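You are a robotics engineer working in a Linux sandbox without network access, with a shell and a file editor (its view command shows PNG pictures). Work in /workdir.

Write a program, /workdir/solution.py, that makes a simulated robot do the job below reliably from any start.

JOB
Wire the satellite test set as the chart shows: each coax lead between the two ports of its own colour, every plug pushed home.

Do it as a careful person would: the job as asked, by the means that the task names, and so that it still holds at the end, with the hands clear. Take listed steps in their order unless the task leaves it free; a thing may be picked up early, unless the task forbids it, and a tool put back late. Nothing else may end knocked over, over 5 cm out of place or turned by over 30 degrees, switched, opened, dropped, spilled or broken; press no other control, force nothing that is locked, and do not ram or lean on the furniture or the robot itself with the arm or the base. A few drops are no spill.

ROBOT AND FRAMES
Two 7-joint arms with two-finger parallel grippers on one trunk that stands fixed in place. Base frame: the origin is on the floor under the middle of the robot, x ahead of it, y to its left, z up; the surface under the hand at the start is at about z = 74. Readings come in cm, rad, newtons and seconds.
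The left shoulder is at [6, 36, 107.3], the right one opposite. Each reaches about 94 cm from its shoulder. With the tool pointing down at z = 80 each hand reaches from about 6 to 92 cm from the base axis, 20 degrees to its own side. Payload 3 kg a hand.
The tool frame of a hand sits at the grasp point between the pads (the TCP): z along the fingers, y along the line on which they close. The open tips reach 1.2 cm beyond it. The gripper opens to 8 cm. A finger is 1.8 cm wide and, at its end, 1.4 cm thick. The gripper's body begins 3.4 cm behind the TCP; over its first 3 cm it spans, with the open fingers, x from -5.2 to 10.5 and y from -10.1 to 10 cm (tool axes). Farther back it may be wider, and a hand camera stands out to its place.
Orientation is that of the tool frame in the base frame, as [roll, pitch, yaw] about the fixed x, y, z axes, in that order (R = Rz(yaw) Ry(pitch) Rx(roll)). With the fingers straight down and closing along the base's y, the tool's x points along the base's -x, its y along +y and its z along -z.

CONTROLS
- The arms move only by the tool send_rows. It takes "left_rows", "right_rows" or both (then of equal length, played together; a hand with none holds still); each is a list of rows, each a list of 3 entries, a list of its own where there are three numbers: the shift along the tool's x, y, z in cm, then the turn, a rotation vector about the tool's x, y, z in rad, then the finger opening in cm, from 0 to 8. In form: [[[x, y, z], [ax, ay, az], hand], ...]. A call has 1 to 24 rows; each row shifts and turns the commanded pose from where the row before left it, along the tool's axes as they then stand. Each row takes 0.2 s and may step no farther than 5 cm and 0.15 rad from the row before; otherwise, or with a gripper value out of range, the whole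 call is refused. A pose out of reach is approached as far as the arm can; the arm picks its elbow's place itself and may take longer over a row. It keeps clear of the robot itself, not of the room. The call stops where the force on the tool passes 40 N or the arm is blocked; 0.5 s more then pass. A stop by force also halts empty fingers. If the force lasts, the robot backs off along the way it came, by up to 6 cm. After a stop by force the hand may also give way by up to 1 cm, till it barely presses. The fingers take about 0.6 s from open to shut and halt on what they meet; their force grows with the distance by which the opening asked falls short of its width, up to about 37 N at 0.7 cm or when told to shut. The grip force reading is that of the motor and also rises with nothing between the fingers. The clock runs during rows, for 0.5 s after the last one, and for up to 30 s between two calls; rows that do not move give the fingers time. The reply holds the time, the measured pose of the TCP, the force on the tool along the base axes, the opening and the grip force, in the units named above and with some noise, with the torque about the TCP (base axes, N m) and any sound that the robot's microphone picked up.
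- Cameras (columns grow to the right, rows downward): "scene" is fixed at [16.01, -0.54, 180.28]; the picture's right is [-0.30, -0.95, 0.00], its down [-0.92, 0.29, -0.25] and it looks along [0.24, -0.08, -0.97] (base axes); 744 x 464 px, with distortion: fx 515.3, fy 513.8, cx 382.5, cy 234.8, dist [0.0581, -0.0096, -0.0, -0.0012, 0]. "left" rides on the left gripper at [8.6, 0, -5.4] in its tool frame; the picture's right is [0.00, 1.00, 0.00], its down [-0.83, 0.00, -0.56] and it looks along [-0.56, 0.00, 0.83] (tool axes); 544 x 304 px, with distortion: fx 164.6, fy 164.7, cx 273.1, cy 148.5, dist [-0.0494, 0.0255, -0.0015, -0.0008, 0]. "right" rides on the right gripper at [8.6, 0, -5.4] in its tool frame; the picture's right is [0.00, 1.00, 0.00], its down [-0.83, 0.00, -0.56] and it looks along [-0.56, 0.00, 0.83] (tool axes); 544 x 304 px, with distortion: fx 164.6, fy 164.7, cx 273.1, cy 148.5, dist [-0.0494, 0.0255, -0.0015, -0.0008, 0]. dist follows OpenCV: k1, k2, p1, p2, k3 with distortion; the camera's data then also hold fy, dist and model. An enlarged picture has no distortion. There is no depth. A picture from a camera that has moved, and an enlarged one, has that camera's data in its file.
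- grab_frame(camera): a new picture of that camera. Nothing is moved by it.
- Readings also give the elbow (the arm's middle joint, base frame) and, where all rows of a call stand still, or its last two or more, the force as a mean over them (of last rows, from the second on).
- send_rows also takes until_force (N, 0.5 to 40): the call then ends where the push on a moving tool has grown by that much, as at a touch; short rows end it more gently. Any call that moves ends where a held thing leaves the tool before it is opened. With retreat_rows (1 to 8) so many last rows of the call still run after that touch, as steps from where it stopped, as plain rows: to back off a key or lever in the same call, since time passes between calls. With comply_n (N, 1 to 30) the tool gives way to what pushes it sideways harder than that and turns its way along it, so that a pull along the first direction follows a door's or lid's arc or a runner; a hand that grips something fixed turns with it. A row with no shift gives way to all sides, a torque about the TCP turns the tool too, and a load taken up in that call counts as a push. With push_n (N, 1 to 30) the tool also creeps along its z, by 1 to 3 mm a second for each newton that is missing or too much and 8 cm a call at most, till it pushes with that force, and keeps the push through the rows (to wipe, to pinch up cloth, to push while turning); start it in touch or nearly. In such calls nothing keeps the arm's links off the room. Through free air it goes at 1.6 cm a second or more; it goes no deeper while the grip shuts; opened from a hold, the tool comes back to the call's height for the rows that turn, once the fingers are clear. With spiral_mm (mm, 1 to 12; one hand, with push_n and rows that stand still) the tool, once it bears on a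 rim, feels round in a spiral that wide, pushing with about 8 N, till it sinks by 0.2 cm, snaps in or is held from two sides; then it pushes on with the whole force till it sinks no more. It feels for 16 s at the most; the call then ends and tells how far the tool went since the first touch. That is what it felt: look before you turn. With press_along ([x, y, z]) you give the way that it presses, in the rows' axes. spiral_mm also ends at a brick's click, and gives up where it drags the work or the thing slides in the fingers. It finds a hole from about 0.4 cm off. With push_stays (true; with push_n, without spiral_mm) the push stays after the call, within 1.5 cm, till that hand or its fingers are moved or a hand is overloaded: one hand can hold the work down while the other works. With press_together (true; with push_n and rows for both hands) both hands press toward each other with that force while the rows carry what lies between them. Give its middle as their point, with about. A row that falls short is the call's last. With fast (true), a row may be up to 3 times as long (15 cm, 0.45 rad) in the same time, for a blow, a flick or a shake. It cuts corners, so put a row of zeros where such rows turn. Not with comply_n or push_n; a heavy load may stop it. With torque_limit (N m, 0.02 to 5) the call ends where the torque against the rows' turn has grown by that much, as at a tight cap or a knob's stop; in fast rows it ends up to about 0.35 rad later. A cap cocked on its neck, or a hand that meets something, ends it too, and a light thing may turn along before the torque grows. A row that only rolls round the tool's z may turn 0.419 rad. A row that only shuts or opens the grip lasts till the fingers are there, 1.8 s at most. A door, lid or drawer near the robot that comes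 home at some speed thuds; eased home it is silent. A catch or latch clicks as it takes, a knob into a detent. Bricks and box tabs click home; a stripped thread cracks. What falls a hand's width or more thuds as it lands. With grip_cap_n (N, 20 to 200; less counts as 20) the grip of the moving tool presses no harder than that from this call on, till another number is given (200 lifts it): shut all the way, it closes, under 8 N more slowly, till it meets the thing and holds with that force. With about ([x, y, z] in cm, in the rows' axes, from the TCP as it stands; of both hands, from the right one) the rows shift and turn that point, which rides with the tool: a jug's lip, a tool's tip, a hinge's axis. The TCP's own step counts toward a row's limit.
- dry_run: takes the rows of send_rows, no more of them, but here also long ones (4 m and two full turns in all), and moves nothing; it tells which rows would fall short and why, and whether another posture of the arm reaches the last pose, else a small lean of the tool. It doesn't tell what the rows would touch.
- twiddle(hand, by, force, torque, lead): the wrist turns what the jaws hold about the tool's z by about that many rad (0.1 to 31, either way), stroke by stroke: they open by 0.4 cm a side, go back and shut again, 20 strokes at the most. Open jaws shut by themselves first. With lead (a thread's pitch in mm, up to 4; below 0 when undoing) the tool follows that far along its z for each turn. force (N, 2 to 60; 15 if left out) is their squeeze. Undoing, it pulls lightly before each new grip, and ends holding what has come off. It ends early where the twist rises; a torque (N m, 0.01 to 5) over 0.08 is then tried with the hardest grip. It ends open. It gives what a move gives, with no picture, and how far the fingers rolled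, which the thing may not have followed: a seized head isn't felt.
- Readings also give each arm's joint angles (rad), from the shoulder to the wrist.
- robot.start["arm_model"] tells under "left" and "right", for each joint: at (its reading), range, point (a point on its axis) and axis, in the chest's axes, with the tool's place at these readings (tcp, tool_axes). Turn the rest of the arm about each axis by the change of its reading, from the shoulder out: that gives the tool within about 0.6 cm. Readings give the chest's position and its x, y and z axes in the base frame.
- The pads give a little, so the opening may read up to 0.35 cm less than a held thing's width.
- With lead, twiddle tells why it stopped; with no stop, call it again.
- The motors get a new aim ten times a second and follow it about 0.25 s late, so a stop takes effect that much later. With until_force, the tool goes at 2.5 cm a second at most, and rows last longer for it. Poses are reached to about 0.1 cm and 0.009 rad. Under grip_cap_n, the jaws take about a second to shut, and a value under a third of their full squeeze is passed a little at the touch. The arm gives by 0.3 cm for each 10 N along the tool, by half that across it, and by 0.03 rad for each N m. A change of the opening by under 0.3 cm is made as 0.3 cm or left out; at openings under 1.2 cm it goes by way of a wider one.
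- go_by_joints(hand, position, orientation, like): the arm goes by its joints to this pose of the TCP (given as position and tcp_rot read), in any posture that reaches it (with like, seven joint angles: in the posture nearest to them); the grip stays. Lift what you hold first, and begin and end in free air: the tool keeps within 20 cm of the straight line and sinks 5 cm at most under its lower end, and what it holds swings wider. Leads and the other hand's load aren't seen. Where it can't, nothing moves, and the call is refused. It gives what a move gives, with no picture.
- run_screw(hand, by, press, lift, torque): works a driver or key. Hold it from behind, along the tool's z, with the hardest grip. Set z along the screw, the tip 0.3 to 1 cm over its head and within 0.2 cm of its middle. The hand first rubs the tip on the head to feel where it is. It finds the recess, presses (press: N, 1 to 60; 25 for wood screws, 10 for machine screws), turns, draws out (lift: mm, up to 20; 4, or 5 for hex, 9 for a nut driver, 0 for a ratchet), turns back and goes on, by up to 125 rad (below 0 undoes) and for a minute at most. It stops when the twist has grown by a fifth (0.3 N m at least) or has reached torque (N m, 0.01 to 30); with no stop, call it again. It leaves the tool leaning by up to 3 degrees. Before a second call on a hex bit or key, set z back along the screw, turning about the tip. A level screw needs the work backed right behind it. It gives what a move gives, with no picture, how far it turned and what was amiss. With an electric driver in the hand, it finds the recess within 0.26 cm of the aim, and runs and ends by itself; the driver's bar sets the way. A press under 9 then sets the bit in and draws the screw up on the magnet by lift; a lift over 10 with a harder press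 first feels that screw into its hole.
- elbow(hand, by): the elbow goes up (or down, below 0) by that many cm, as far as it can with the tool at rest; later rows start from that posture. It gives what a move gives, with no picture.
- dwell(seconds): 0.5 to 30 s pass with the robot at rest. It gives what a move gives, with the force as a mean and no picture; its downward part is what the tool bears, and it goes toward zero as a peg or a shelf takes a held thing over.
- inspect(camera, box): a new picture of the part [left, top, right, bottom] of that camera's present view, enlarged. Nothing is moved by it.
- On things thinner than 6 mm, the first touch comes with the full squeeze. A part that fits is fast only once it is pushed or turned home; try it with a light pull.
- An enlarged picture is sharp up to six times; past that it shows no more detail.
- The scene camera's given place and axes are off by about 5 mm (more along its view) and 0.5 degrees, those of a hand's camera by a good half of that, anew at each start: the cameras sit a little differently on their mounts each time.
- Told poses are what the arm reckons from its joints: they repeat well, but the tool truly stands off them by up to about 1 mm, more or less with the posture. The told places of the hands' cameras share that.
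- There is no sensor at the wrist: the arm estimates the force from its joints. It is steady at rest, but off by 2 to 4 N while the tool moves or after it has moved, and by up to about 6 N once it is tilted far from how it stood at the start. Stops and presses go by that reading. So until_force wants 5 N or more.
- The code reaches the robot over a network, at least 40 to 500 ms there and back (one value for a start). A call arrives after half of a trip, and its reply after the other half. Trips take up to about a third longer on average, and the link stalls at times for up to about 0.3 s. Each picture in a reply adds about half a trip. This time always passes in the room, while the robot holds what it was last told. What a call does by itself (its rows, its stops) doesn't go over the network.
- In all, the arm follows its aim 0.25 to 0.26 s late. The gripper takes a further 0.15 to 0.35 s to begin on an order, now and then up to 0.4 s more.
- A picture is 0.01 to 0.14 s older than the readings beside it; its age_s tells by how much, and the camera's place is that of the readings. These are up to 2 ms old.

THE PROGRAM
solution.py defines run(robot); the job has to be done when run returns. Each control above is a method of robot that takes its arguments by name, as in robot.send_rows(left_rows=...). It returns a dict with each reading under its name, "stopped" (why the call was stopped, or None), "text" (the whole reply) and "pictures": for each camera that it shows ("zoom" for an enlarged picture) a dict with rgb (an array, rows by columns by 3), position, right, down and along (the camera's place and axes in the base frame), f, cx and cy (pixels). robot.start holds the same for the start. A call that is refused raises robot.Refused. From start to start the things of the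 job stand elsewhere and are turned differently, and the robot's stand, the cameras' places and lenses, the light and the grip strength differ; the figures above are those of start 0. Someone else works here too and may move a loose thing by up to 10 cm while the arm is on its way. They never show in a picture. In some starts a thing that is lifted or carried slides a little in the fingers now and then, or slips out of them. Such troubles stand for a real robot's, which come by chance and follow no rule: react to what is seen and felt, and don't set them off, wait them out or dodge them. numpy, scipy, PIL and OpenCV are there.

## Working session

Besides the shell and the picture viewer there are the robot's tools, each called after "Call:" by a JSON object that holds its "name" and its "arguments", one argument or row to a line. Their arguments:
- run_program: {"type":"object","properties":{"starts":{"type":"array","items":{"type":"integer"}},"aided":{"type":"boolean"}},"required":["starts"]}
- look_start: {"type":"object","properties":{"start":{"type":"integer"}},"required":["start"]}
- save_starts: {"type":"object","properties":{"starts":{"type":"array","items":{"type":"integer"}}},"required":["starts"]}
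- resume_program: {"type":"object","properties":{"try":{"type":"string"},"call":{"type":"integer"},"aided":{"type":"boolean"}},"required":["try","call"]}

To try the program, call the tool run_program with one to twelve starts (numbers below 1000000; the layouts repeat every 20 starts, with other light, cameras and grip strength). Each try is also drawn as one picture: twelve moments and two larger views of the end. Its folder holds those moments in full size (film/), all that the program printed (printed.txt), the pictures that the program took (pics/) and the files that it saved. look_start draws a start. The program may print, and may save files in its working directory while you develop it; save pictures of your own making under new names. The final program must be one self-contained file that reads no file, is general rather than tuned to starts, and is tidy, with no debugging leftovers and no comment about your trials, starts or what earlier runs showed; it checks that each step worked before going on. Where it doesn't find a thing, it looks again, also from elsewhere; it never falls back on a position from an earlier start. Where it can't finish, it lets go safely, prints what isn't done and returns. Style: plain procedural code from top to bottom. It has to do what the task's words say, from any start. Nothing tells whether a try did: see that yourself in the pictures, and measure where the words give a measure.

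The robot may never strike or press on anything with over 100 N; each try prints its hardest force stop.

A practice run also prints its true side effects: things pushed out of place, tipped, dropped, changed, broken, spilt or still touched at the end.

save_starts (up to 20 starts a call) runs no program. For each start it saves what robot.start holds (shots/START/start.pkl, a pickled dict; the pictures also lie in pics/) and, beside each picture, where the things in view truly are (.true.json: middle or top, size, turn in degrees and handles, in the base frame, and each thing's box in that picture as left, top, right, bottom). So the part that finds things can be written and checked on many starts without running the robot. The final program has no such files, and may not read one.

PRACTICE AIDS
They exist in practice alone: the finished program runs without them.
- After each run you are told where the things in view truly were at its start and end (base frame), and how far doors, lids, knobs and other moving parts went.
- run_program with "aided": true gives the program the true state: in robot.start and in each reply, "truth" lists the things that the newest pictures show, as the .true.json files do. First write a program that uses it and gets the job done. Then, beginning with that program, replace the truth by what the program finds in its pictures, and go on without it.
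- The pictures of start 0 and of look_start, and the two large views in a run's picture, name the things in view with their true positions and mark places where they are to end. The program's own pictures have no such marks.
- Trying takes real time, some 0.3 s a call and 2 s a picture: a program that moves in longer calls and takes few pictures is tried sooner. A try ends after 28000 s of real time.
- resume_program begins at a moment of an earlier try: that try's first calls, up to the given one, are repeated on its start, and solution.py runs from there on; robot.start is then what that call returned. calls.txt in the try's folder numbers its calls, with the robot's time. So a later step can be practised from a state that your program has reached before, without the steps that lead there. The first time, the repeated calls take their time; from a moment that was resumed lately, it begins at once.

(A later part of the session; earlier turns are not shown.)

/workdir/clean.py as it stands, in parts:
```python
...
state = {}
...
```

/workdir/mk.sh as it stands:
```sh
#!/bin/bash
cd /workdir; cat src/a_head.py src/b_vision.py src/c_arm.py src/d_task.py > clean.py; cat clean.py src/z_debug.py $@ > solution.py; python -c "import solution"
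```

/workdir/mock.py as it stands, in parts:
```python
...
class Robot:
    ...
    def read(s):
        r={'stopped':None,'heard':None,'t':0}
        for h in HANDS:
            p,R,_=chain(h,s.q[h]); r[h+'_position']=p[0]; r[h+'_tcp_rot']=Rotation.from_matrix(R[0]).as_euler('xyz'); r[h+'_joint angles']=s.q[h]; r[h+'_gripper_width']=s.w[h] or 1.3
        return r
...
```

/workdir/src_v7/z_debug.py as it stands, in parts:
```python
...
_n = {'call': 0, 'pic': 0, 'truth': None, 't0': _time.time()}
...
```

View /workdir/runs/037_start125/film.png

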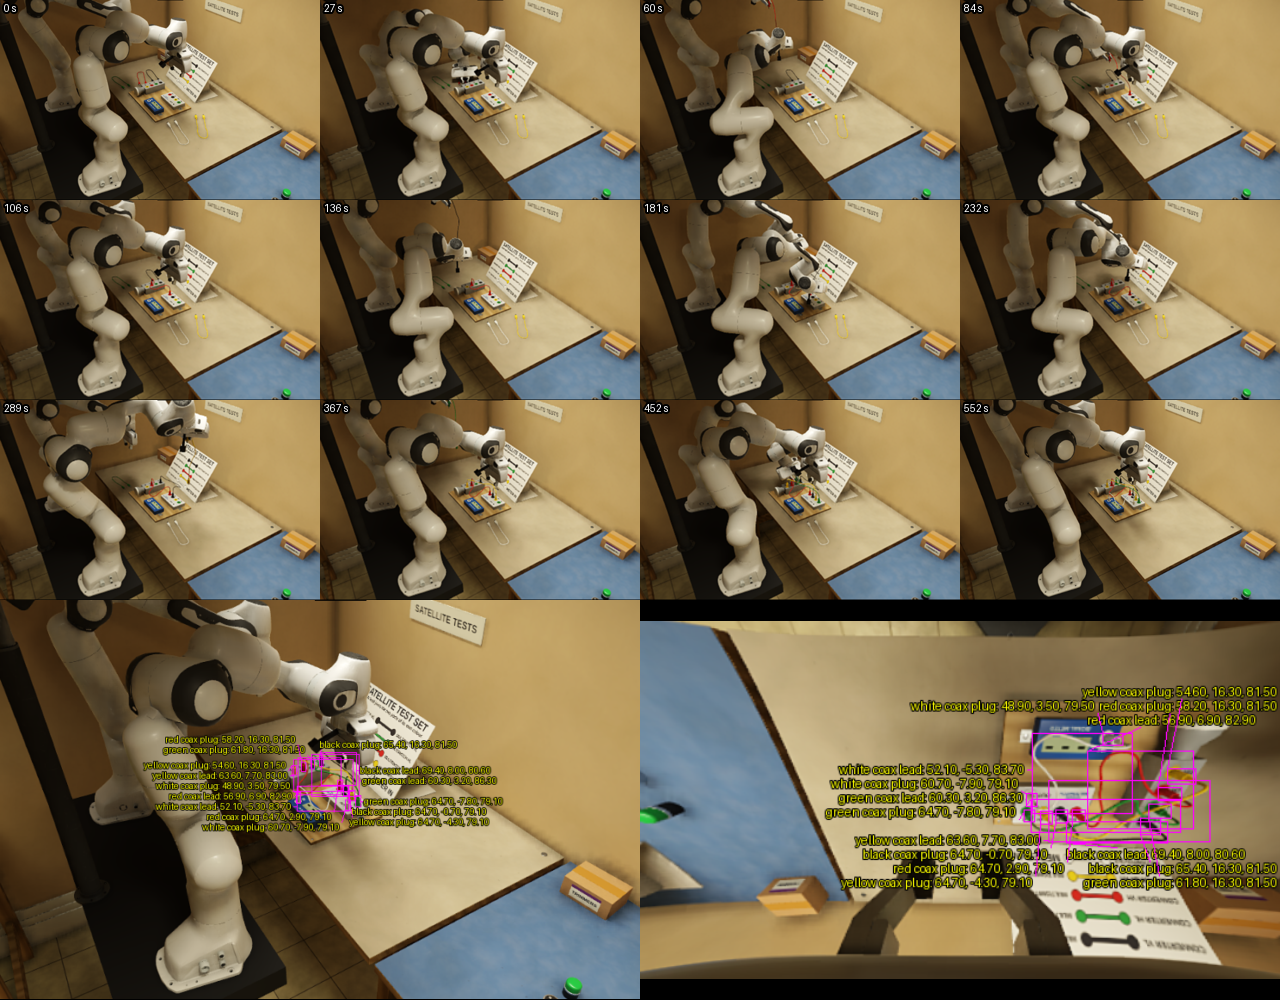

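```bash
cd /workdir && cat > pat.py <<'EOF'
import sys,glob
M={'go_by_joints':'J','grab_frame':'g','inspect':'i','send_rows':'r','dwell':'w'}
for d in sorted(glob.glob(sys.argv[1])):
    s=''.join(M.get(l.split()[3],'?') for l in open(d+'/calls.txt') if l.strip())
    print(d[5:],len(s),repr(open(d+'/printed.txt').read()[:200]))
    print('   '+s.replace('gg','\n   gg'))
EOF
python pat.py 'runs/03[78]_start*'
```

```text
037_start120 226 ''
   JJ
   ggJJ
   ggiJirrrrrJJJwiririrrriiJiirrrrrJJiirrrrrJ
   ggiJirrrrrJJJwiririrrriiJiirrrrrJJiirrrrrJ
   ggiJirrrrrJJJwiririrrriiJiirrrrrJJiirrrrrJ
   ggiJirrrrrJJJwiririrrriiJiirrrrrJJiirrrrrJ
   ggiJirrrrrJJJwiririrrriiJiirrrrrJJiirrrrrJiiiiiiiiii
037_start121 250 ''
   JJ
   ggJJ
   ggiJirrrrrJJJwiririrrriiJJiirrrrrJJiirrrrrJ
   ggiJirrrrrJJJwiririrrriiJJiirrrrrJJiirrrrrJ
   ggiJJirrrrrJJJwiririrrriiJiirrrrrJJiirrrrrJ
   ggiJirrrrrJJJwiririrrriiJiirrrrrJJiirrrrrJ
   ggiJirrrrrJJJwiririrrriiJiirrrrrJJiirrrrrrrJiiiiiiiiiiJrrrrrrrJiiiiiiiiii
037_start122 236 ''
   JJ
   ggJJ
   ggiJirrrrrJJJwiririrrriiJiirrrrrJJiirrrrrJ
   ggiJirrrrrJJJwiririrrriiJJiirrrrrJJiirrrrrJ
   ggiJirrrrrJJJwiririrrriiJiirrrrrJJiirrrrrJ
   ggiJirrrrrJJJwiririririririrrriiJiirrrrrJJiirrrrrJ
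   ggiJirrrrrJJJwiririrrriiJiirrrrrJJiirrrrrJJiiiiiiiiii
037_start123 227 ''
   JJ
   ggJJ
   ggiJirrrrrJJJwiririrrriiJiirrrrrJJiirrrrrJ
   ggiJirrrrrJJJwiririrrriiJiirrrrrJJiirrrrrJ
   ggiJJirrrrrJJJwiririrrriiJiirrrrrJJiirrrrrJ
   ggiJirrrrrJJJwiririrrriiJiirrrrrJJiirrrrrJ
   ggiJirrrrrJJJwiririrrriiJiirrrrrJJiirrrrrJiiiiiiiiii
037_start124 229 ''
   JJ
   ggJJ
   ggiJirrrrrJJJJwiririrrriiJiirrrrrJJiirrrrrJ
   ggiJirrrrrJJJwiririrrriiJiirrrrrrrJJiirrrrrJ
   ggiJirrrrrJJJwiririrrriiJiirrrrrJJiirrrrrJ
   ggiJirrrrrJJJwiririrrriiJiirrrrrJJiirrrrrJ
   ggiJirrrrrJJJwiririrrriiJiirrrrrJJiirrrrrJiiiiiiiiii
037_start125 300 ''
   JJ
   ggJJ
   ggiJirrrrrJJJwiririrrriiJiirrrrrJJiirrrrrJ
   ggiJirrrrrJJJwiririrrriiJiirrrrrrrJiiJiirrrrrrrrrrrJrJJJwiririrrriiJiirrrrrJJiirrrrrJ
   ggiJirrrrrJJJwiririrrriiJiirrrrrJJiirrrrrJ
   ggiJirrrrrJJJwiririririririririririrrrJrJJwiririrrriiJiirrrrrJJiirrrrrJ
   ggiJirrrrrJJJwiririrrriiJiirrrrrJJiirrrrrrrJiiiiiiiiii
037_start126 226 ''
   JJ
   ggJJ
   ggiJirrrrrJJJwiririrrriiJiirrrrrJJiirrrrrJ
   ggiJirrrrrJJJwiririrrriiJiirrrrrJJiirrrrrJ
   ggiJirrrrrJJJwiririrrriiJiirrrrrJJiirrrrrJ
   ggiJirrrrrJJJwiririrrriiJiirrrrrJJiirrrrrJ
   ggiJirrrrrJJJwiririrrriiJiirrrrrJJiirrrrrJiiiiiiiiii
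037_start127 228 ''
   JJ
   ggJ
   ggiJirrrrrJJJwiririrrriiJiirrrrrJJiirrrrrJ
   ggiJirrrrrJJJwiririrrriiJiirrrrrJJiirrrrrJ
   ggiJJirrrrrJJJwiririrrriiJiirrrrrJJiirrrrrJ
   ggiJirrrrrJJJwiririrrriiJiirrrrrJJiirrrrrJ
   ggiJirrrrrJJJJJwiririrrriiJiirrrrrJJiirrrrrJiiiiiiiiii
037_start128 232 ''
   JJ
   ggJJ
   ggiJirrrrrJJJwiririrrriiJiirrrrrJJiirrrrrJ
   ggiJirrrrrJJJwiririrrriiJiirrrrrJJiirrrrrJ
   ggiJJirrrrrJJJwiririririrrriiJiirrrrrJJiirrrrrJ
   ggiJirrrrrJJJJwiririrrriiJiirrrrrJJiirrrrrJ
   ggiJirrrrrJJJwiririrrriiJiirrrrrJJiirrrrrJiiiiiiiiii
037_start129 226 ''
   JJ
   ggJJ
   ggiJirrrrrJJJwiririrrriiJiirrrrrJJiirrrrrJ
   ggiJirrrrrJJJwiririrrriiJiirrrrrJJiirrrrrJ
   ggiJirrrrrJJJwiririrrriiJiirrrrrJJiirrrrrJ
   ggiJirrrrrJJJwiririrrriiJiirrrrrJJiirrrrrJ
   ggiJirrrrrJJJwiririrrriiJiirrrrrJJiirrrrrJiiiiiiiiii
038_start130 259 ''
   JJ
   ggJJ
   ggiJirrrrrJJJwiririrrriiJiirrrrrJJiirrrrrJ
   ggiJirrrrrJJJwiririrrriiJiirrrrrJJiirrrrrJ
   ggiJJirrrrJ
   ggiJirrrrrJJJJwiririrrriiJiirrrrrJJiirrrrrJ
   ggiJirrrrrJJJwiririrrriiJiirrrrrJJiirrrrrJ
   ggiiJirrrrJ
   ggiJirrrrJ
   ggiJirrrrrJJJwiririrrriiJiirrrrrJJiirrrrrJiiiiiiiiii
038_start131 227 ''
   JJ
   ggJJ
   ggiJirrrrrJJJwiririrrriiJiirrrrrJJiirrrrrJ
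   ggiJirrrrrJJJJwiririrrriiJiirrrrrJJiirrrrrJ
   ggiJirrrrrJJJwiririrrriiJiirrrrrJJiirrrrrJ
   ggiJirrrrrJJJwiririrrriiJiirrrrrJJiirrrrrJ
   ggiJirrrrrJJJwiririrrriiJiirrrrrJJiirrrrrJiiiiiiiiii
038_start132 234 ''
   JJ
   ggJJ
   ggiJirrrrrJJJwiririrrriiJiirrrrrJJiirrrrrJ
   ggiJirrrrrJJJwiririrrriiJiirrrrrJJiirrrrrJ
   ggiJJirrrrrJJJwiririrrriiJiirrrrrJJiirrrrrJ
   ggiJirrrrrJJJwiririririrrriiJiirrrrrJJiirrrrrJ
   ggiJirrrrrJJJJwiririrrriiJiirrrrrJJiirrrrrrrJiiiiiiiiii
038_start133 230 ''
   JJ
   ggJJ
   ggiJirrrrrJJJwiririrrriiJiirrrrrJJiirrrrrJ
   ggiJirrrrrJJJwiririrrriiJiirrrrrJJiirrrrrJ
   ggiJirrrrrJJJwiririrrriiJiirrrrrJJiirrrrrJ
   ggiJirrrrrJJJJwiririrrriiJiirrrrrJJiirrrrrJ
   ggiJirrrrrJJJJwiririrrriiJiirrrrrJJiirrrrrrrJiiiiiiiiii
038_start134 229 ''
   JJ
   ggJJ
   ggiJirrrrrJJJwiririrrriiJiirrrrrJJiirrrrrJ
   ggiJirrrrrJJJwiririrrriiJiirrrrrJJiirrrrrJ
   ggiJJirrrrrJJJwiririrrriiJiirrrrrJJiirrrrrJ
   ggiJirrrrrJJJwiririrrriiJiirrrrrJJiirrrrrJ
   ggiJirrrrrJJJwiririrrriiJiirrrrrJJiirrrrrrrJiiiiiiiiii
038_start135 227 ''
   JJ
   ggJJ
   ggiJirrrrrJJJwiririrrriiJiirrrrrJJiirrrrrJ
   ggiJirrrrrJJJwiririrrriiJiirrrrrJJiirrrrrJ
   ggiJJirrrrrJJJwiririrrriiJiirrrrrJJiirrrrrJ
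   ggiJirrrrrJJJwiririrrriiJiirrrrrJJiirrrrrJ
   ggiJirrrrrJJJwiririrrriiJiirrrrrJJiirrrrrJiiiiiiiiii
038_start136 227 ''
   JJ
   ggJJ
   ggiJirrrrrJJJwiririrrriiJiirrrrrJJiirrrrrJ
   ggiJirrrrrJJJwiririrrriiJiirrrrrJJiirrrrrJ
   ggiJirrrrrJJJwiririrrriiJiirrrrrJJiirrrrrJ
   ggiJirrrrrJJJwiririrrriiJiirrrrrJJiirrrrrJ
   ggiJirrrrrJJJJwiririrrriiJiirrrrrJJiirrrrrJiiiiiiiiii
038_start137 257 ''
   JJ
   ggJJ
   ggiJirrrrrJJJwiririrrriiJiirrrrrJJiirrrrrJ
   ggiJirrrrrJJJwiririrrriiJiirrrrrJJiirrrrrJ
   ggiJirrrrrJJJwiririrrriiJiirrrrrJJiirrrrrJ
   ggiJirrrrrJ
   ggiJirrrrJ
   ggiJirrrrrJJJwiririririririrrriiJiirrrrrJJiirrrrrJ
   ggiJirrrrrJJJJJwiririrrriiJiirrrrrJJiirrrrrJiiiiiiiiii
038_start138 226 ''
   JJ
   ggJJ
   ggiJirrrrrJJJwiririrrriiJiirrrrrJJiirrrrrJ
   ggiJirrrrrJJJwiririrrriiJiirrrrrJJiirrrrrJ
   ggiJirrrrrJJJwiririrrriiJiirrrrrJJiirrrrrJ
   ggiJirrrrrJJJwiririrrriiJiirrrrrJJiirrrrrJ
   ggiJirrrrrJJJwiririrrriiJiirrrrrJJiirrrrrJiiiiiiiiii
038_start139 233 ''
   JJ
   ggJJ
   ggiJirrrrrJJJwiririririrrriiJiirrrrrJJiirrrrrJ
   ggiJirrrrrJJJJwiririrrriiJiirrrrrJJiirrrrrJ
   ggiJirrrrrJJJwiririrrriiJiirrrrrJJiirrrrrJ
   ggiJirrrrrJJJwiririrrriiJiirrrrrJJiirrrrrJ
   ggiJirrrrrJJJJJwiririrrriiJiirrrrrJJiirrrrrJiiiiiiiiii
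```

```bash
cd /workdir && ls runs/038_start130; grep -n -v -E "s (go_by_joints|grab_frame|inspect|send_rows|dwell)$" runs/038_start130/calls.txt runs/037_start121/calls.txt runs/038_start137/calls.txt runs/037_start127/calls.txt | head -20; sed -n 88,104p runs/038_start130/calls.txt; sed -n 183,215p runs/038_start130/calls.txt; ls runs/038_start130/pics | grep png | tr '\n' ' '; ls runs/038_start130/film
```

```text
calls.txt
film
film.png
pics
printed.txt
solution.py
88 186.5 s send_rows
89 188.5 s send_rows
90 192.0 s go_by_joints
91 193.1 s grab_frame
92 195.1 s grab_frame
93 197.7 s inspect
94 202.5 s go_by_joints
95 206.3 s go_by_joints
96 206.7 s inspect
97 208.9 s send_rows
98 210.7 s send_rows
99 213.9 s send_rows
100 215.7 s send_rows
101 218.7 s go_by_joints
102 219.2 s grab_frame
103 221.9 s grab_frame
104 224.2 s inspect
183 407.9 s send_rows
184 409.6 s send_rows
185 411.2 s send_rows
186 415.6 s go_by_joints
187 416.6 s grab_frame
188 418.4 s grab_frame
189 420.5 s inspect
190 422.2 s inspect
191 428.2 s go_by_joints
192 428.6 s inspect
193 430.9 s send_rows
194 432.8 s send_rows
195 435.9 s send_rows
196 437.7 s send_rows
197 442.7 s go_by_joints
198 443.1 s grab_frame
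199 446.1 s grab_frame
200 449.3 s inspect
201 453.6 s go_by_joints
202 454.1 s inspect
203 456.6 s send_rows
204 458.6 s send_rows
205 461.9 s send_rows
206 463.9 s send_rows
207 466.3 s go_by_joints
208 466.8 s grab_frame
209 468.7 s grab_frame
210 471.2 s inspect
211 476.4 s go_by_joints
212 476.9 s inspect
213 478.8 s send_rows
214 480.7 s send_rows
215 482.1 s send_rows
000_left.png 000_right.png 000_scene.png 003_left.png 004_right.png 008_left.png 009_right.png 010_zoom.png 013_zoom.png 027_zoom.png 029_zoom.png 032_zoom.png 038_zoom.png 039_zoom.png 041_zoom.png 043_zoom.png 053_zoom.png 054_zoom.png 064_left.png 065_right.png 066_zoom.png 069_zoom.png 083_zoom.png 085_zoom.png 088_zoom.png 093_zoom.png 094_zoom.png 096_zoom.png 097_zoom.png 107_zoom.png 108_zoom.png 117_left.png 118_right.png 119_zoom.png 123_zoom.png 130_left.png 131_right.png 132_zoom.png 135_zoom.png 149_zoom.png 151_zoom.png 153_zoom.png 158_zoom.png 159_zoom.png 161_zoom.png 162_zoom.png 171_zoom.png 172_zoom.png 180_left.png 181_right.png 182_zoom.png 185_zoom.png 196_zoom.png 199_zoom.png 201_zoom.png 205_zoom.png 206_zoom.png 208_zoom.png 209_zoom.png 218_zoom.png 219_zoom.png 227_left.png 228_right.png 229_zoom.png 230_zoom.png 233_zoom.png 239_left.png 240_right.png 241_zoom.png 244_zoom.png 250_left.png 251_right.png 252_zoom.png 254_zoom.png 265_zoom.png 268_zoom.png 270_zoom.png 274_zoom.png 275_zoom.png 277_zoom.png 278_zoom.png 287_zoom.png 288_zoom.png 295_zoom.png 296_zoom.png 297_zoom.png 298_zoom.png 299_zoom.png 300_zoom.png 301_zoom.png 302_zoom.png 304_zoom.png 305_zoom.png 00_0s.png
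01_29s.png
02_54s.png
03_85s.png
04_111s.png
05_143s.png
06_180s.png
07_230s.png
08_289s.png
09_382s.png
10_479s.png
11_567s.png
```

View /workdir/runs/038_start130/film.png

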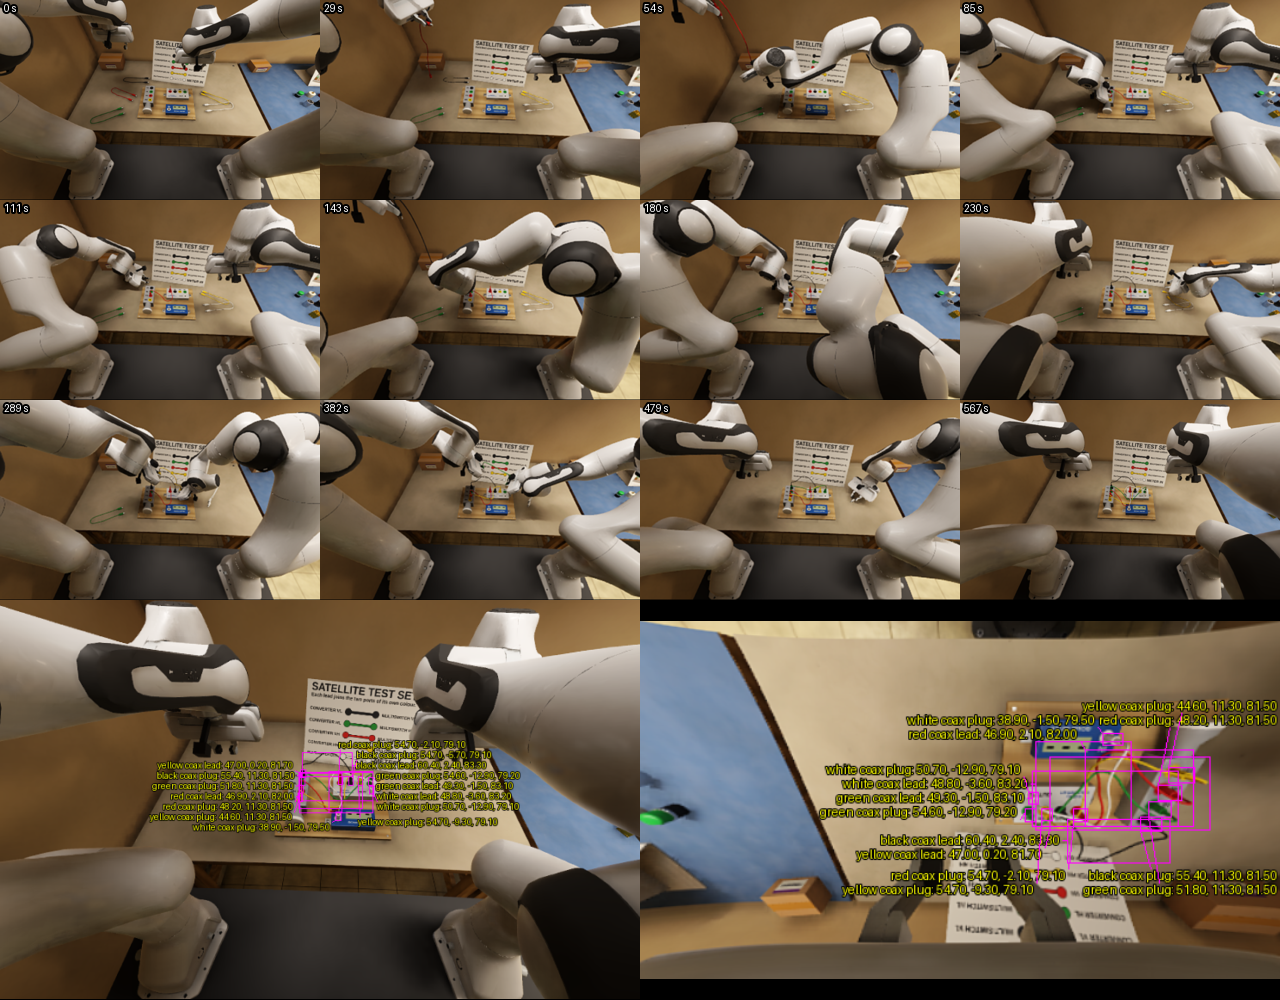

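```bash
cd /workdir && cat mont.py; python - <<'EOF'
from PIL import Image
import numpy as np
def m(run,ids,out,cols=3):
    ims=[np.array(Image.open(f'runs/{run}/pics/{i}.png').convert('RGB')) for i in ids]
    while len(ims)%cols: ims.append(ims[0]*0)
    Image.fromarray(np.vstack([np.hstack(ims[i:i+cols]) for i in range(0,len(ims),cols)])).save(out)
m('038_start130',[f'{i}_zoom' for i in (295,296,297,298,299,300,301,302,304,305)],'/tmp/m1.png')
m('038_start130',[f'{i}_zoom' for i in (119,123,135,229,230,233,244,254,277,278,287,288)],'/tmp/m2.png')
EOF
```

```text
import sys
from PIL import Image, ImageDraw
def mont(files, out, cols=2, scale=1.0):
    ims=[Image.open(f).convert('RGB') for f in files]
    ims=[i.resize((int(i.width*scale),int(i.height*scale)),Image.LANCZOS) for i in ims]
    w=max(i.width for i in ims); h=max(i.height for i in ims)
    M=Image.new('RGB',(w*cols,h*((len(ims)+cols-1)//cols)))
    d=ImageDraw.Draw(M)
    for k,(i,f) in enumerate(zip(ims,files)):
        M.paste(i,((k%cols)*w,(k//cols)*h)); d.text(((k%cols)*w+3,(k//cols)*h+3),f.split('/')[-1],fill=(255,0,255))
    M.save(out)
if __name__=='__main__':
    mont(sys.argv[4:],sys.argv[1],int(sys.argv[2]),float(sys.argv[3]))
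```

View /tmp/m1.png

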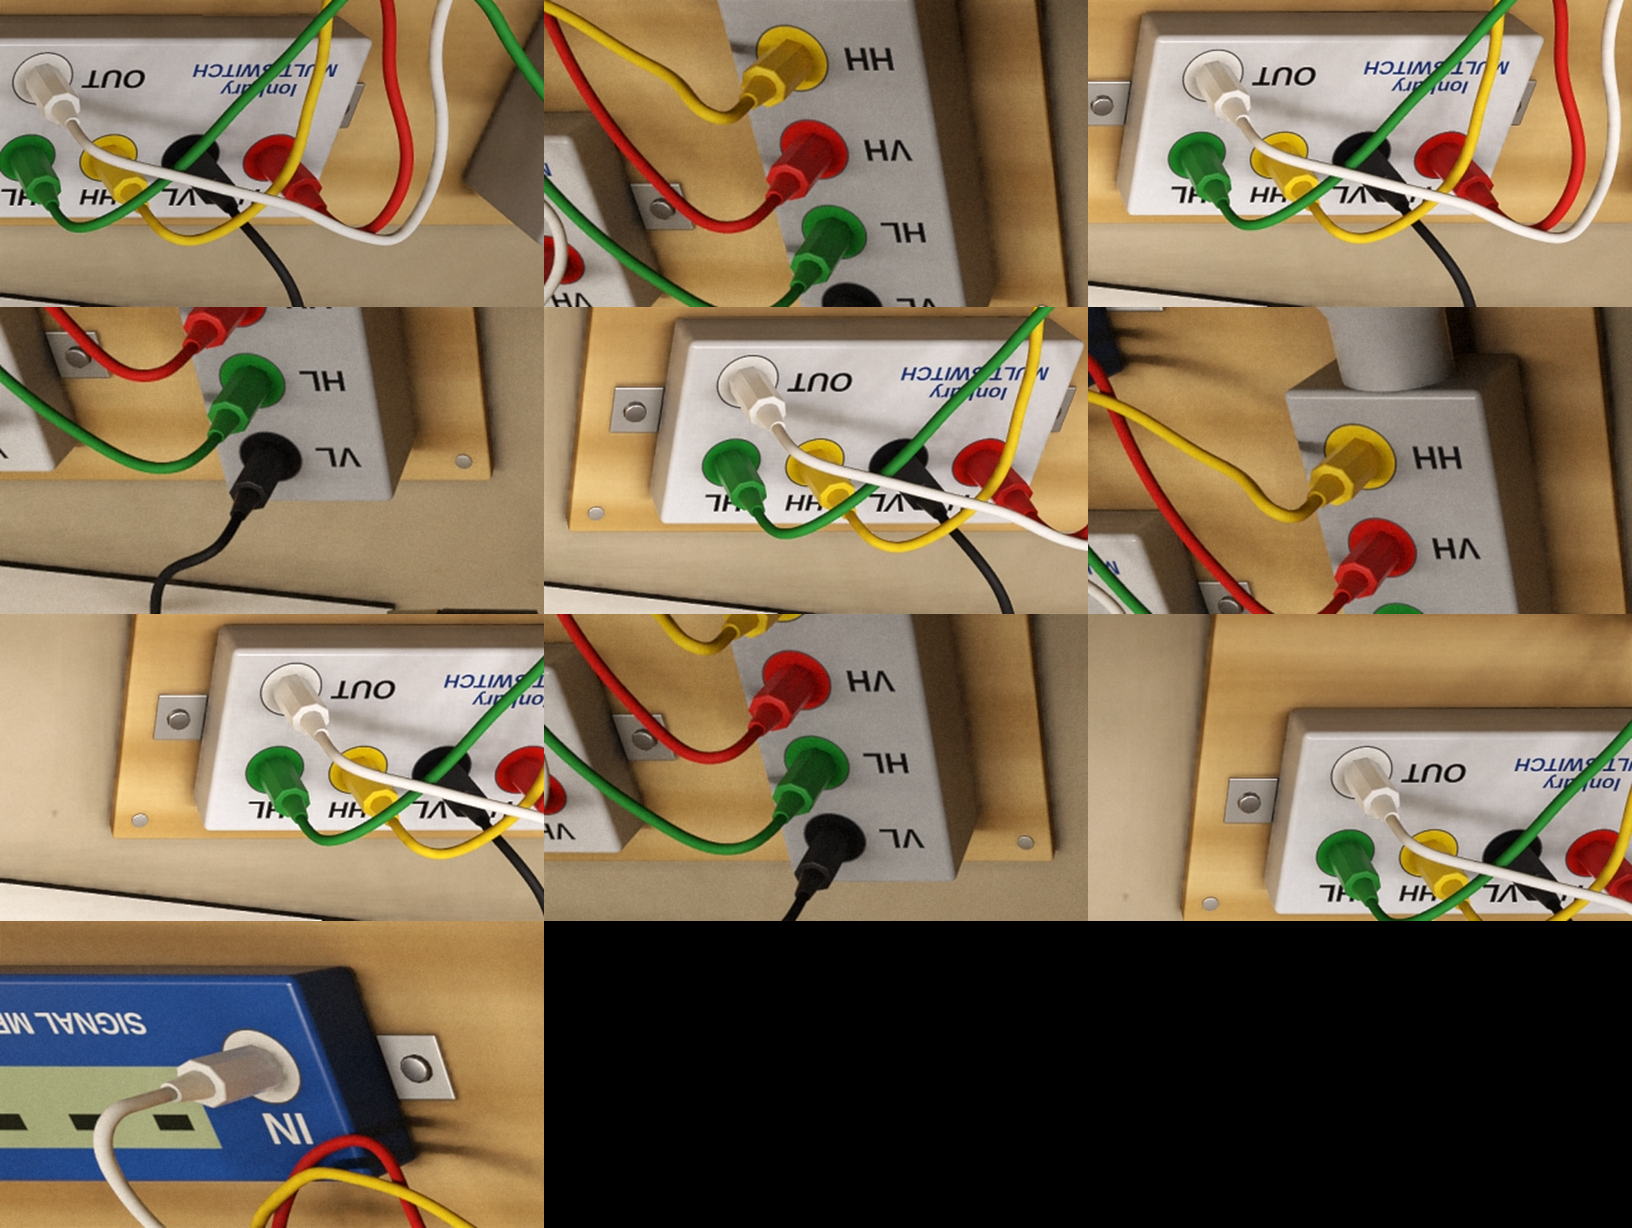

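View /tmp/m2.png

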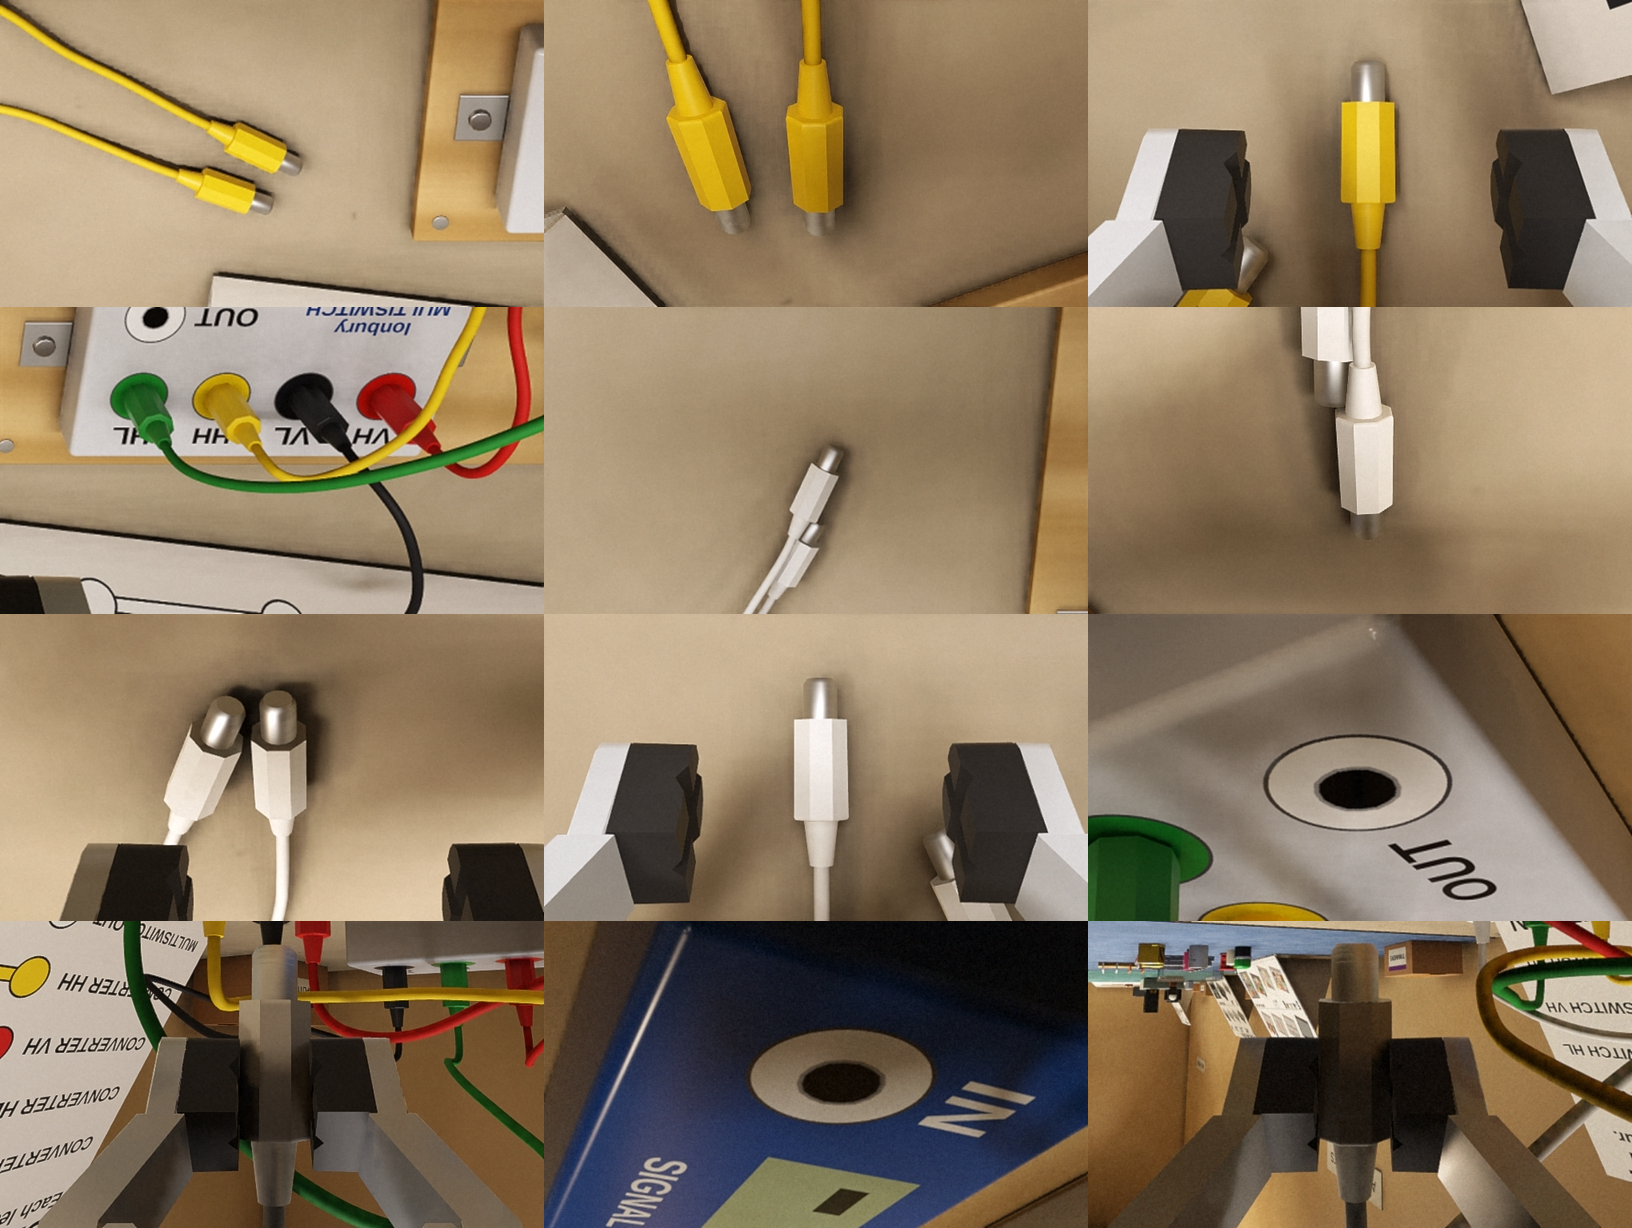

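```bash
cd /workdir && ls runs/037_start121/pics | grep png | tail -26 | tr '\n' ' '; python mont.py /tmp/m1.png 4 0.75 $(ls runs/037_start121/pics/*.png | tail -22); python - <<'EOF'
import numpy as np
for run in ('038_start130',):
    L=[l.split() for l in open(f'runs/{run}/calls.txt') if l.strip()]
    t=np.array([0]+[float(l[1]) for l in L]); d=np.diff(t)
    s=''
    for l,x in zip(L,d):
        k={'go_by_joints':'J','grab_frame':'g','inspect':'i','send_rows':'r','dwell':'w'}[l[3]]
        if k=='g' and not s.endswith('g '): s+=f'\n[{l[0]}] '
        s+= f'{k}{x:.1f} ' if k in 'rJ' else k+' '
    print(s)
EOF
```

```text
243_zoom.png 244_zoom.png 246_zoom.png 247_zoom.png 256_zoom.png 257_zoom.png 266_zoom.png 267_zoom.png 268_zoom.png 269_zoom.png 270_zoom.png 271_zoom.png 272_zoom.png 273_zoom.png 275_zoom.png 276_zoom.png 286_zoom.png 287_zoom.png 288_zoom.png 289_zoom.png 290_zoom.png 291_zoom.png 292_zoom.png 293_zoom.png 294_zoom.png 295_zoom.png J1.6 J1.8 
[3] g g J3.5 J1.6 
[7] g g i J4.3 i r2.5 r1.8 r1.5 r1.3 r1.7 J2.3 J4.4 J3.6 w i r4.3 i r2.3 i r3.1 r1.8 r3.5 i i J3.2 i i r1.8 r3.9 r1.5 r1.5 r1.7 J3.0 J3.3 i i r2.1 r3.7 r1.6 r1.6 r1.8 J3.6 
[49] g g i J5.0 i r2.4 r1.7 r1.4 r1.3 r1.7 J2.5 J5.1 J4.9 w i r4.4 i r2.2 i r3.2 r1.4 r3.9 i i J4.3 i i r2.0 r3.8 r1.5 r1.5 r1.8 J3.6 J2.0 i i r2.2 r3.7 r1.5 r1.5 r2.0 J3.5 
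[91] g g i J4.8 J3.8 i r2.2 r1.8 r3.2 r1.8 J3.0 
[102] g g i J5.9 i r2.5 r1.7 r1.5 r1.5 r1.9 J2.8 J2.3 J4.8 J3.4 w i r5.9 i r2.5 i r3.2 r1.6 r3.7 i i J3.1 i i r1.9 r3.8 r1.6 r1.6 r2.4 J3.8 J3.6 i i r2.1 r3.7 r1.5 r1.6 r1.7 J3.8 
[145] g g i J5.5 i r2.5 r1.8 r1.6 r2.0 r2.7 J2.8 J5.8 J3.1 w i r4.3 i r2.5 i r3.1 r1.6 r4.7 i i J3.1 i i r1.8 r3.8 r1.5 r1.5 r1.7 J3.6 J4.0 i i r2.2 r3.6 r1.3 r1.7 r1.6 J4.4 
[187] g g i i J6.0 i r2.3 r1.9 r3.1 r1.8 J5.0 
[198] g g i J4.3 i r2.5 r2.0 r3.3 r2.0 J2.4 
[208] g g i J5.2 i r1.9 r1.9 r1.4 r1.3 r2.1 J2.4 J3.8 J3.8 w i r6.3 i r2.4 i r3.1 r1.6 r3.6 i i J3.1 i i r1.9 r3.7 r1.4 r1.5 r1.7 J3.7 J2.5 i i r2.2 r3.6 r1.6 r1.5 r1.6 J4.9 i i i i i i i i i i 
```

View /tmp/m1.png

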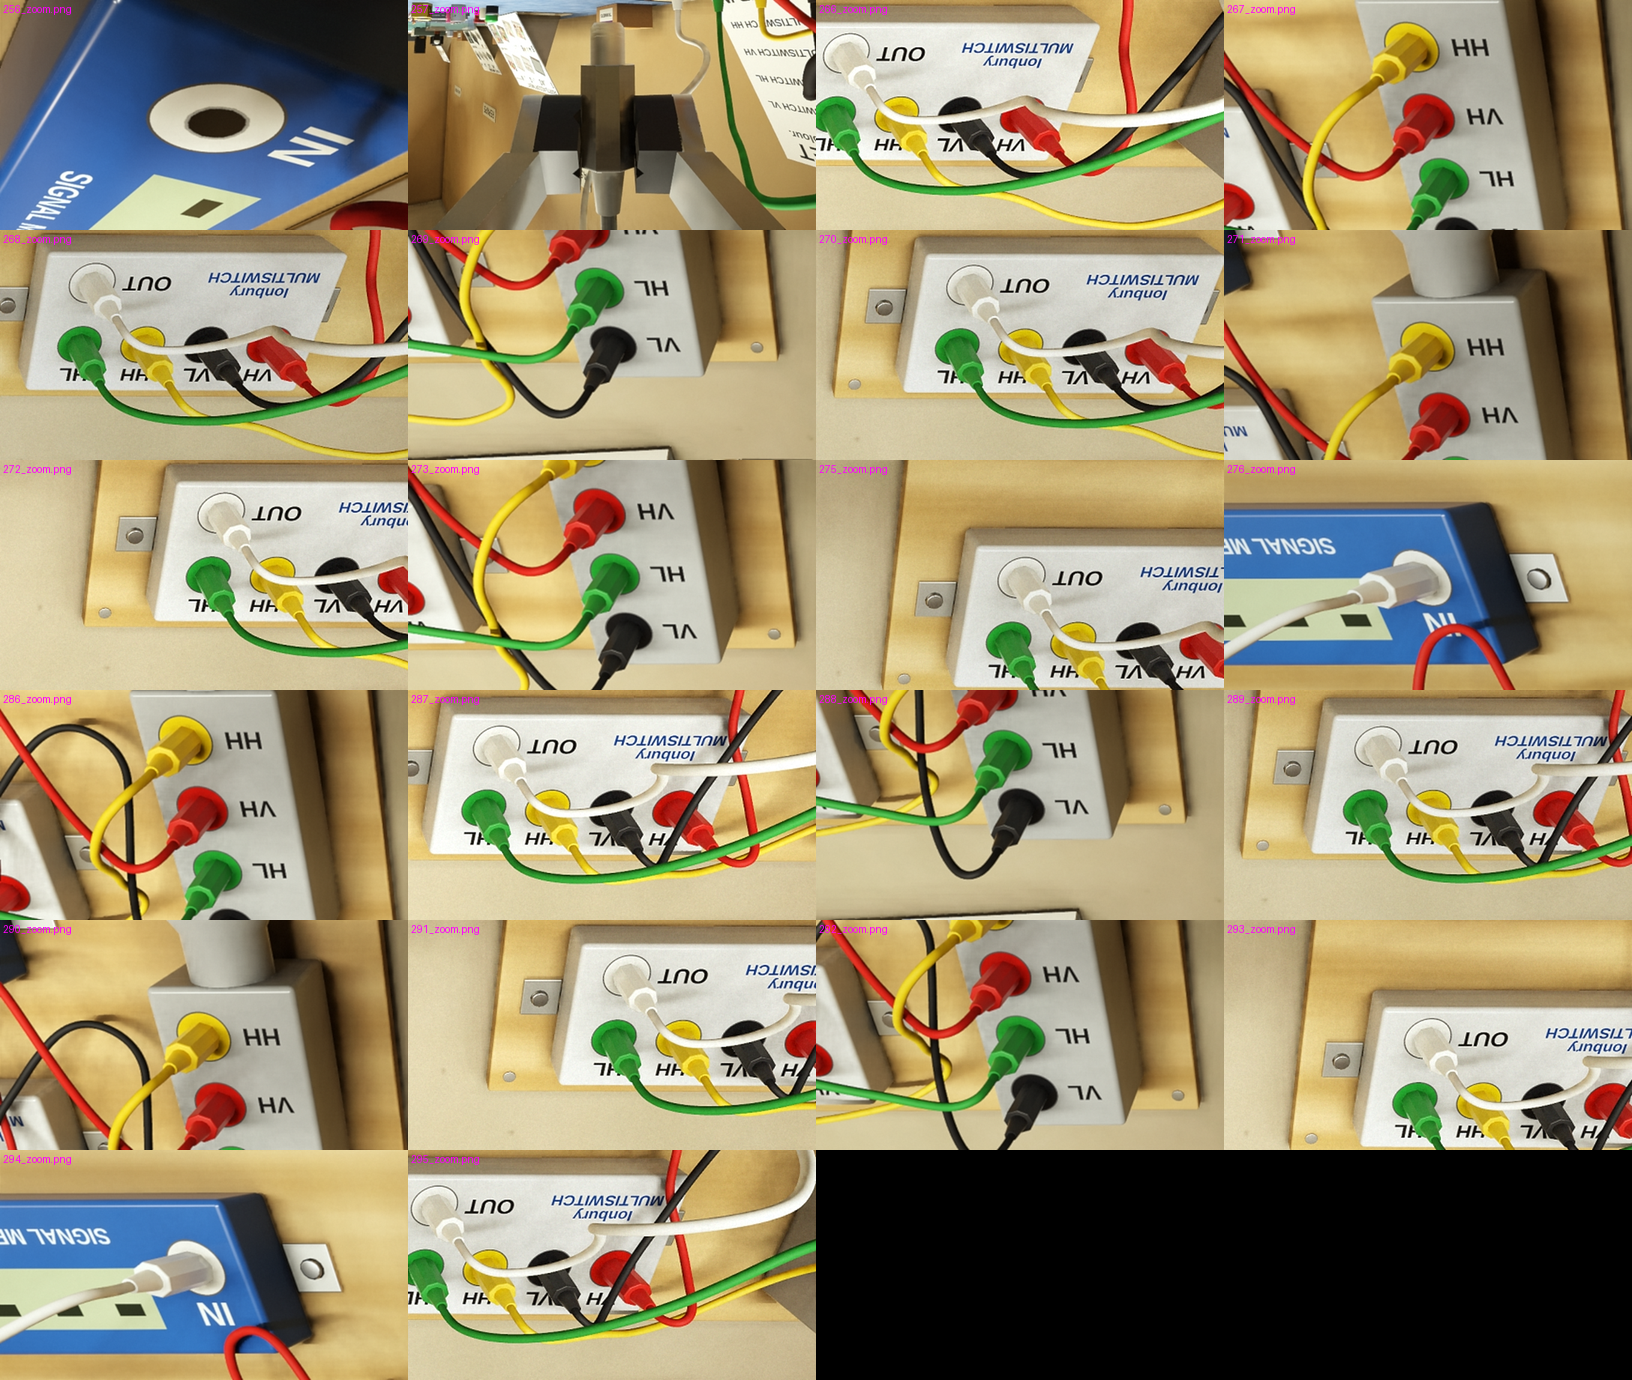

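```bash
cd /workdir && cat > probe.py <<'EOF'
def run(robot):
    s = robot.start
    print({k: s.get(k) for k in ('t', 'stopped', 'heard', 'left_position', 'right_position', 'left_wrist_force', 'right_wrist_force')})
    T = s.get('truth') or []
    T = T['things'] if isinstance(T, dict) else T
    for t in T:
        if 'plug' in t['name']: print(t['name'], t['centre'], t.get('tilt'))
EOF
cp probe.py solution.py; sed -n 226,260p runs/038_start130/calls.txt | tr '\n' ';'
```

```text
226 511.4 s inspect;227 514.5 s send_rows;228 516.1 s send_rows;229 519.7 s send_rows;230 520.1 s inspect;231 521.5 s inspect;232 524.6 s go_by_joints;233 525.1 s inspect;234 526.4 s inspect;235 528.3 s send_rows;236 532.0 s send_rows;237 533.4 s send_rows;238 534.9 s send_rows;239 536.6 s send_rows;240 540.3 s go_by_joints;241 542.8 s go_by_joints;242 543.2 s inspect;243 544.5 s inspect;244 546.7 s send_rows;245 550.3 s send_rows;246 551.9 s send_rows;247 553.4 s send_rows;248 555.0 s send_rows;249 559.9 s go_by_joints;250 560.3 s inspect;251 561.0 s inspect;252 561.8 s inspect;253 562.4 s inspect;254 563.1 s inspect;255 563.7 s inspect;256 564.4 s inspect;257 565.2 s inspect;258 565.9 s inspect;259 566.6 s inspect;
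```

Call:
{"name": "resume_program", "arguments": {
  "try": "038_start130",
  "call": 229,
  "aided": true
}}

```text
start 130: the program ran to its end; ended at 517 s after 0 calls; force stops 2, the hardest at 40 N; side effects: sat white lead a is still touched; sat white lead is still touched; picture: runs/039_start130/film.png
truly, at the start (base frame, cm): black coax lead middle [69.1, 28.0, 74.3]; black coax plug middle [66.4, 17.2, 74.7], turned -2.0 degrees; black coax plug middle [71.2, 17.0, 74.7], turned -2.0 degrees; green coax lead middle [33.6, 40.9, 74.3]; green coax plug middle [36.1, 30.0, 74.7], turned 25.0 degrees; green coax plug middle [40.4, 32.0, 74.7], turned 25.0 degrees; red coax lead middle [55.0, 35.3, 74.3]; red coax plug middle [48.3, 26.4, 74.7], turned -24.0 degrees; red coax plug middle [52.7, 24.4, 74.7], turned -24.0 degrees; yellow coax lead middle [51.8, -36.9, 74.4]; yellow coax plug middle [55.5, -26.6, 74.7], turned -29.0 degrees; yellow coax plug middle [57.9, -28.0, 74.7], turned -23.0 degrees; white coax lead middle [45.4, -38.7, 74.4]; white coax plug middle [41.0, -28.4, 74.7], turned 11.0 degrees; white coax plug middle [45.9, -27.6, 74.7], turned 9.0 degrees; wiring chart middle [75.8, -9.2, 87.3], turned -99.0 degrees
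truly, at the end (base frame, cm): black coax lead middle [60.5, 2.4, 83.3]; black coax plug middle [55.4, 11.3, 81.5], turned 124.0 degrees; black coax plug middle [54.7, -5.7, 79.1], turned -69.0 degrees; green coax lead middle [49.3, -2.3, 79.9]; green coax plug middle [61.2, -6.2, 75.8], turned 20.0 degrees; green coax plug middle [52.4, 8.8, 81.8], turned 47.0 degrees; red coax lead middle [47.2, 2.8, 81.1]; red coax plug middle [54.7, -2.1, 79.1], turned -28.0 degrees; red coax plug middle [48.2, 11.3, 81.5], turned 127.0 degrees; yellow coax lead middle [34.1, 31.4, 74.7]; yellow coax plug middle [38.6, 26.9, 74.9], turned 130.0 degrees; yellow coax plug middle [44.9, 24.8, 74.9], turned 84.0 degrees; white coax lead middle [55.8, -9.8, 90.9]; white coax plug middle [50.9, -12.4, 97.8], turned 28.0 degrees; white coax plug middle [51.6, -16.9, 77.0], turned -26.0 degrees; wiring chart middle [75.8, -9.2, 87.3], turned -99.0 degrees
{'t': 517.1, 'stopped': None, 'heard': None, 'left_position': [38.58, -1.21, 100.75], 'right_position': [50.08, -13.63, 100.72], 'left_wrist_force': [0.1, -2.5, 0.1], 'right_wrist_force': [1.1, 1.7, 0.0]}
black coax plug [55.4, 11.3, 81.5] 1
black coax plug [54.7, -5.7, 79.1] 1
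green coax plug [61.2, -6.2, 75.8] 51
green coax plug [52.4, 8.8, 81.8] 56
red coax plug [54.7, -2.1, 79.1] 1
red coax plug [48.2, 11.3, 81.5] 0
yellow coax plug [38.6, 26.9, 74.9] 98
yellow coax plug [44.9, 24.8, 74.9] 100
white coax plug [50.9, -12.4, 97.8] 2
white coax plug [51.6, -16.9, 77.0] 49
```

```bash
cd /workdir && grep -h -o "send_rows [a-z]* .*heard" runs/036_start4*/log.txt | sed 's/[0-9.]\+/N/g' | sort | uniq -c | sort -rn | head; cat > /tmp/z_stop.py <<'EOF'

_tr = take_readings
def take_readings(reply):
    s = reply.get('stopped')
    if s:
        f = _sys._getframe(1); names = []
        while f and len(names) < 6: names.append(f.f_code.co_name); f = f.f_back
        with open('stops.txt', 'a') as o: print(_n['call'], state.get('lead'), names[1:], s, reply.get('left_wrist_force'), reply.get('right_wrist_force'), reply.get('left_position'), reply.get('right_position'), file=o)
    return _tr(reply)
EOF
./mk.sh /tmp/z_stop.py; cmp clean.py final_v2.py && echo same
```

```text
      8 send_rows left stopped in row Nfar along as the tool got heard
      4 send_rows left NoneNone heard
      3 send_rows right NoneNone heard
      1 send_rows right stopped in row Nfar along as the tool got heard
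same
```

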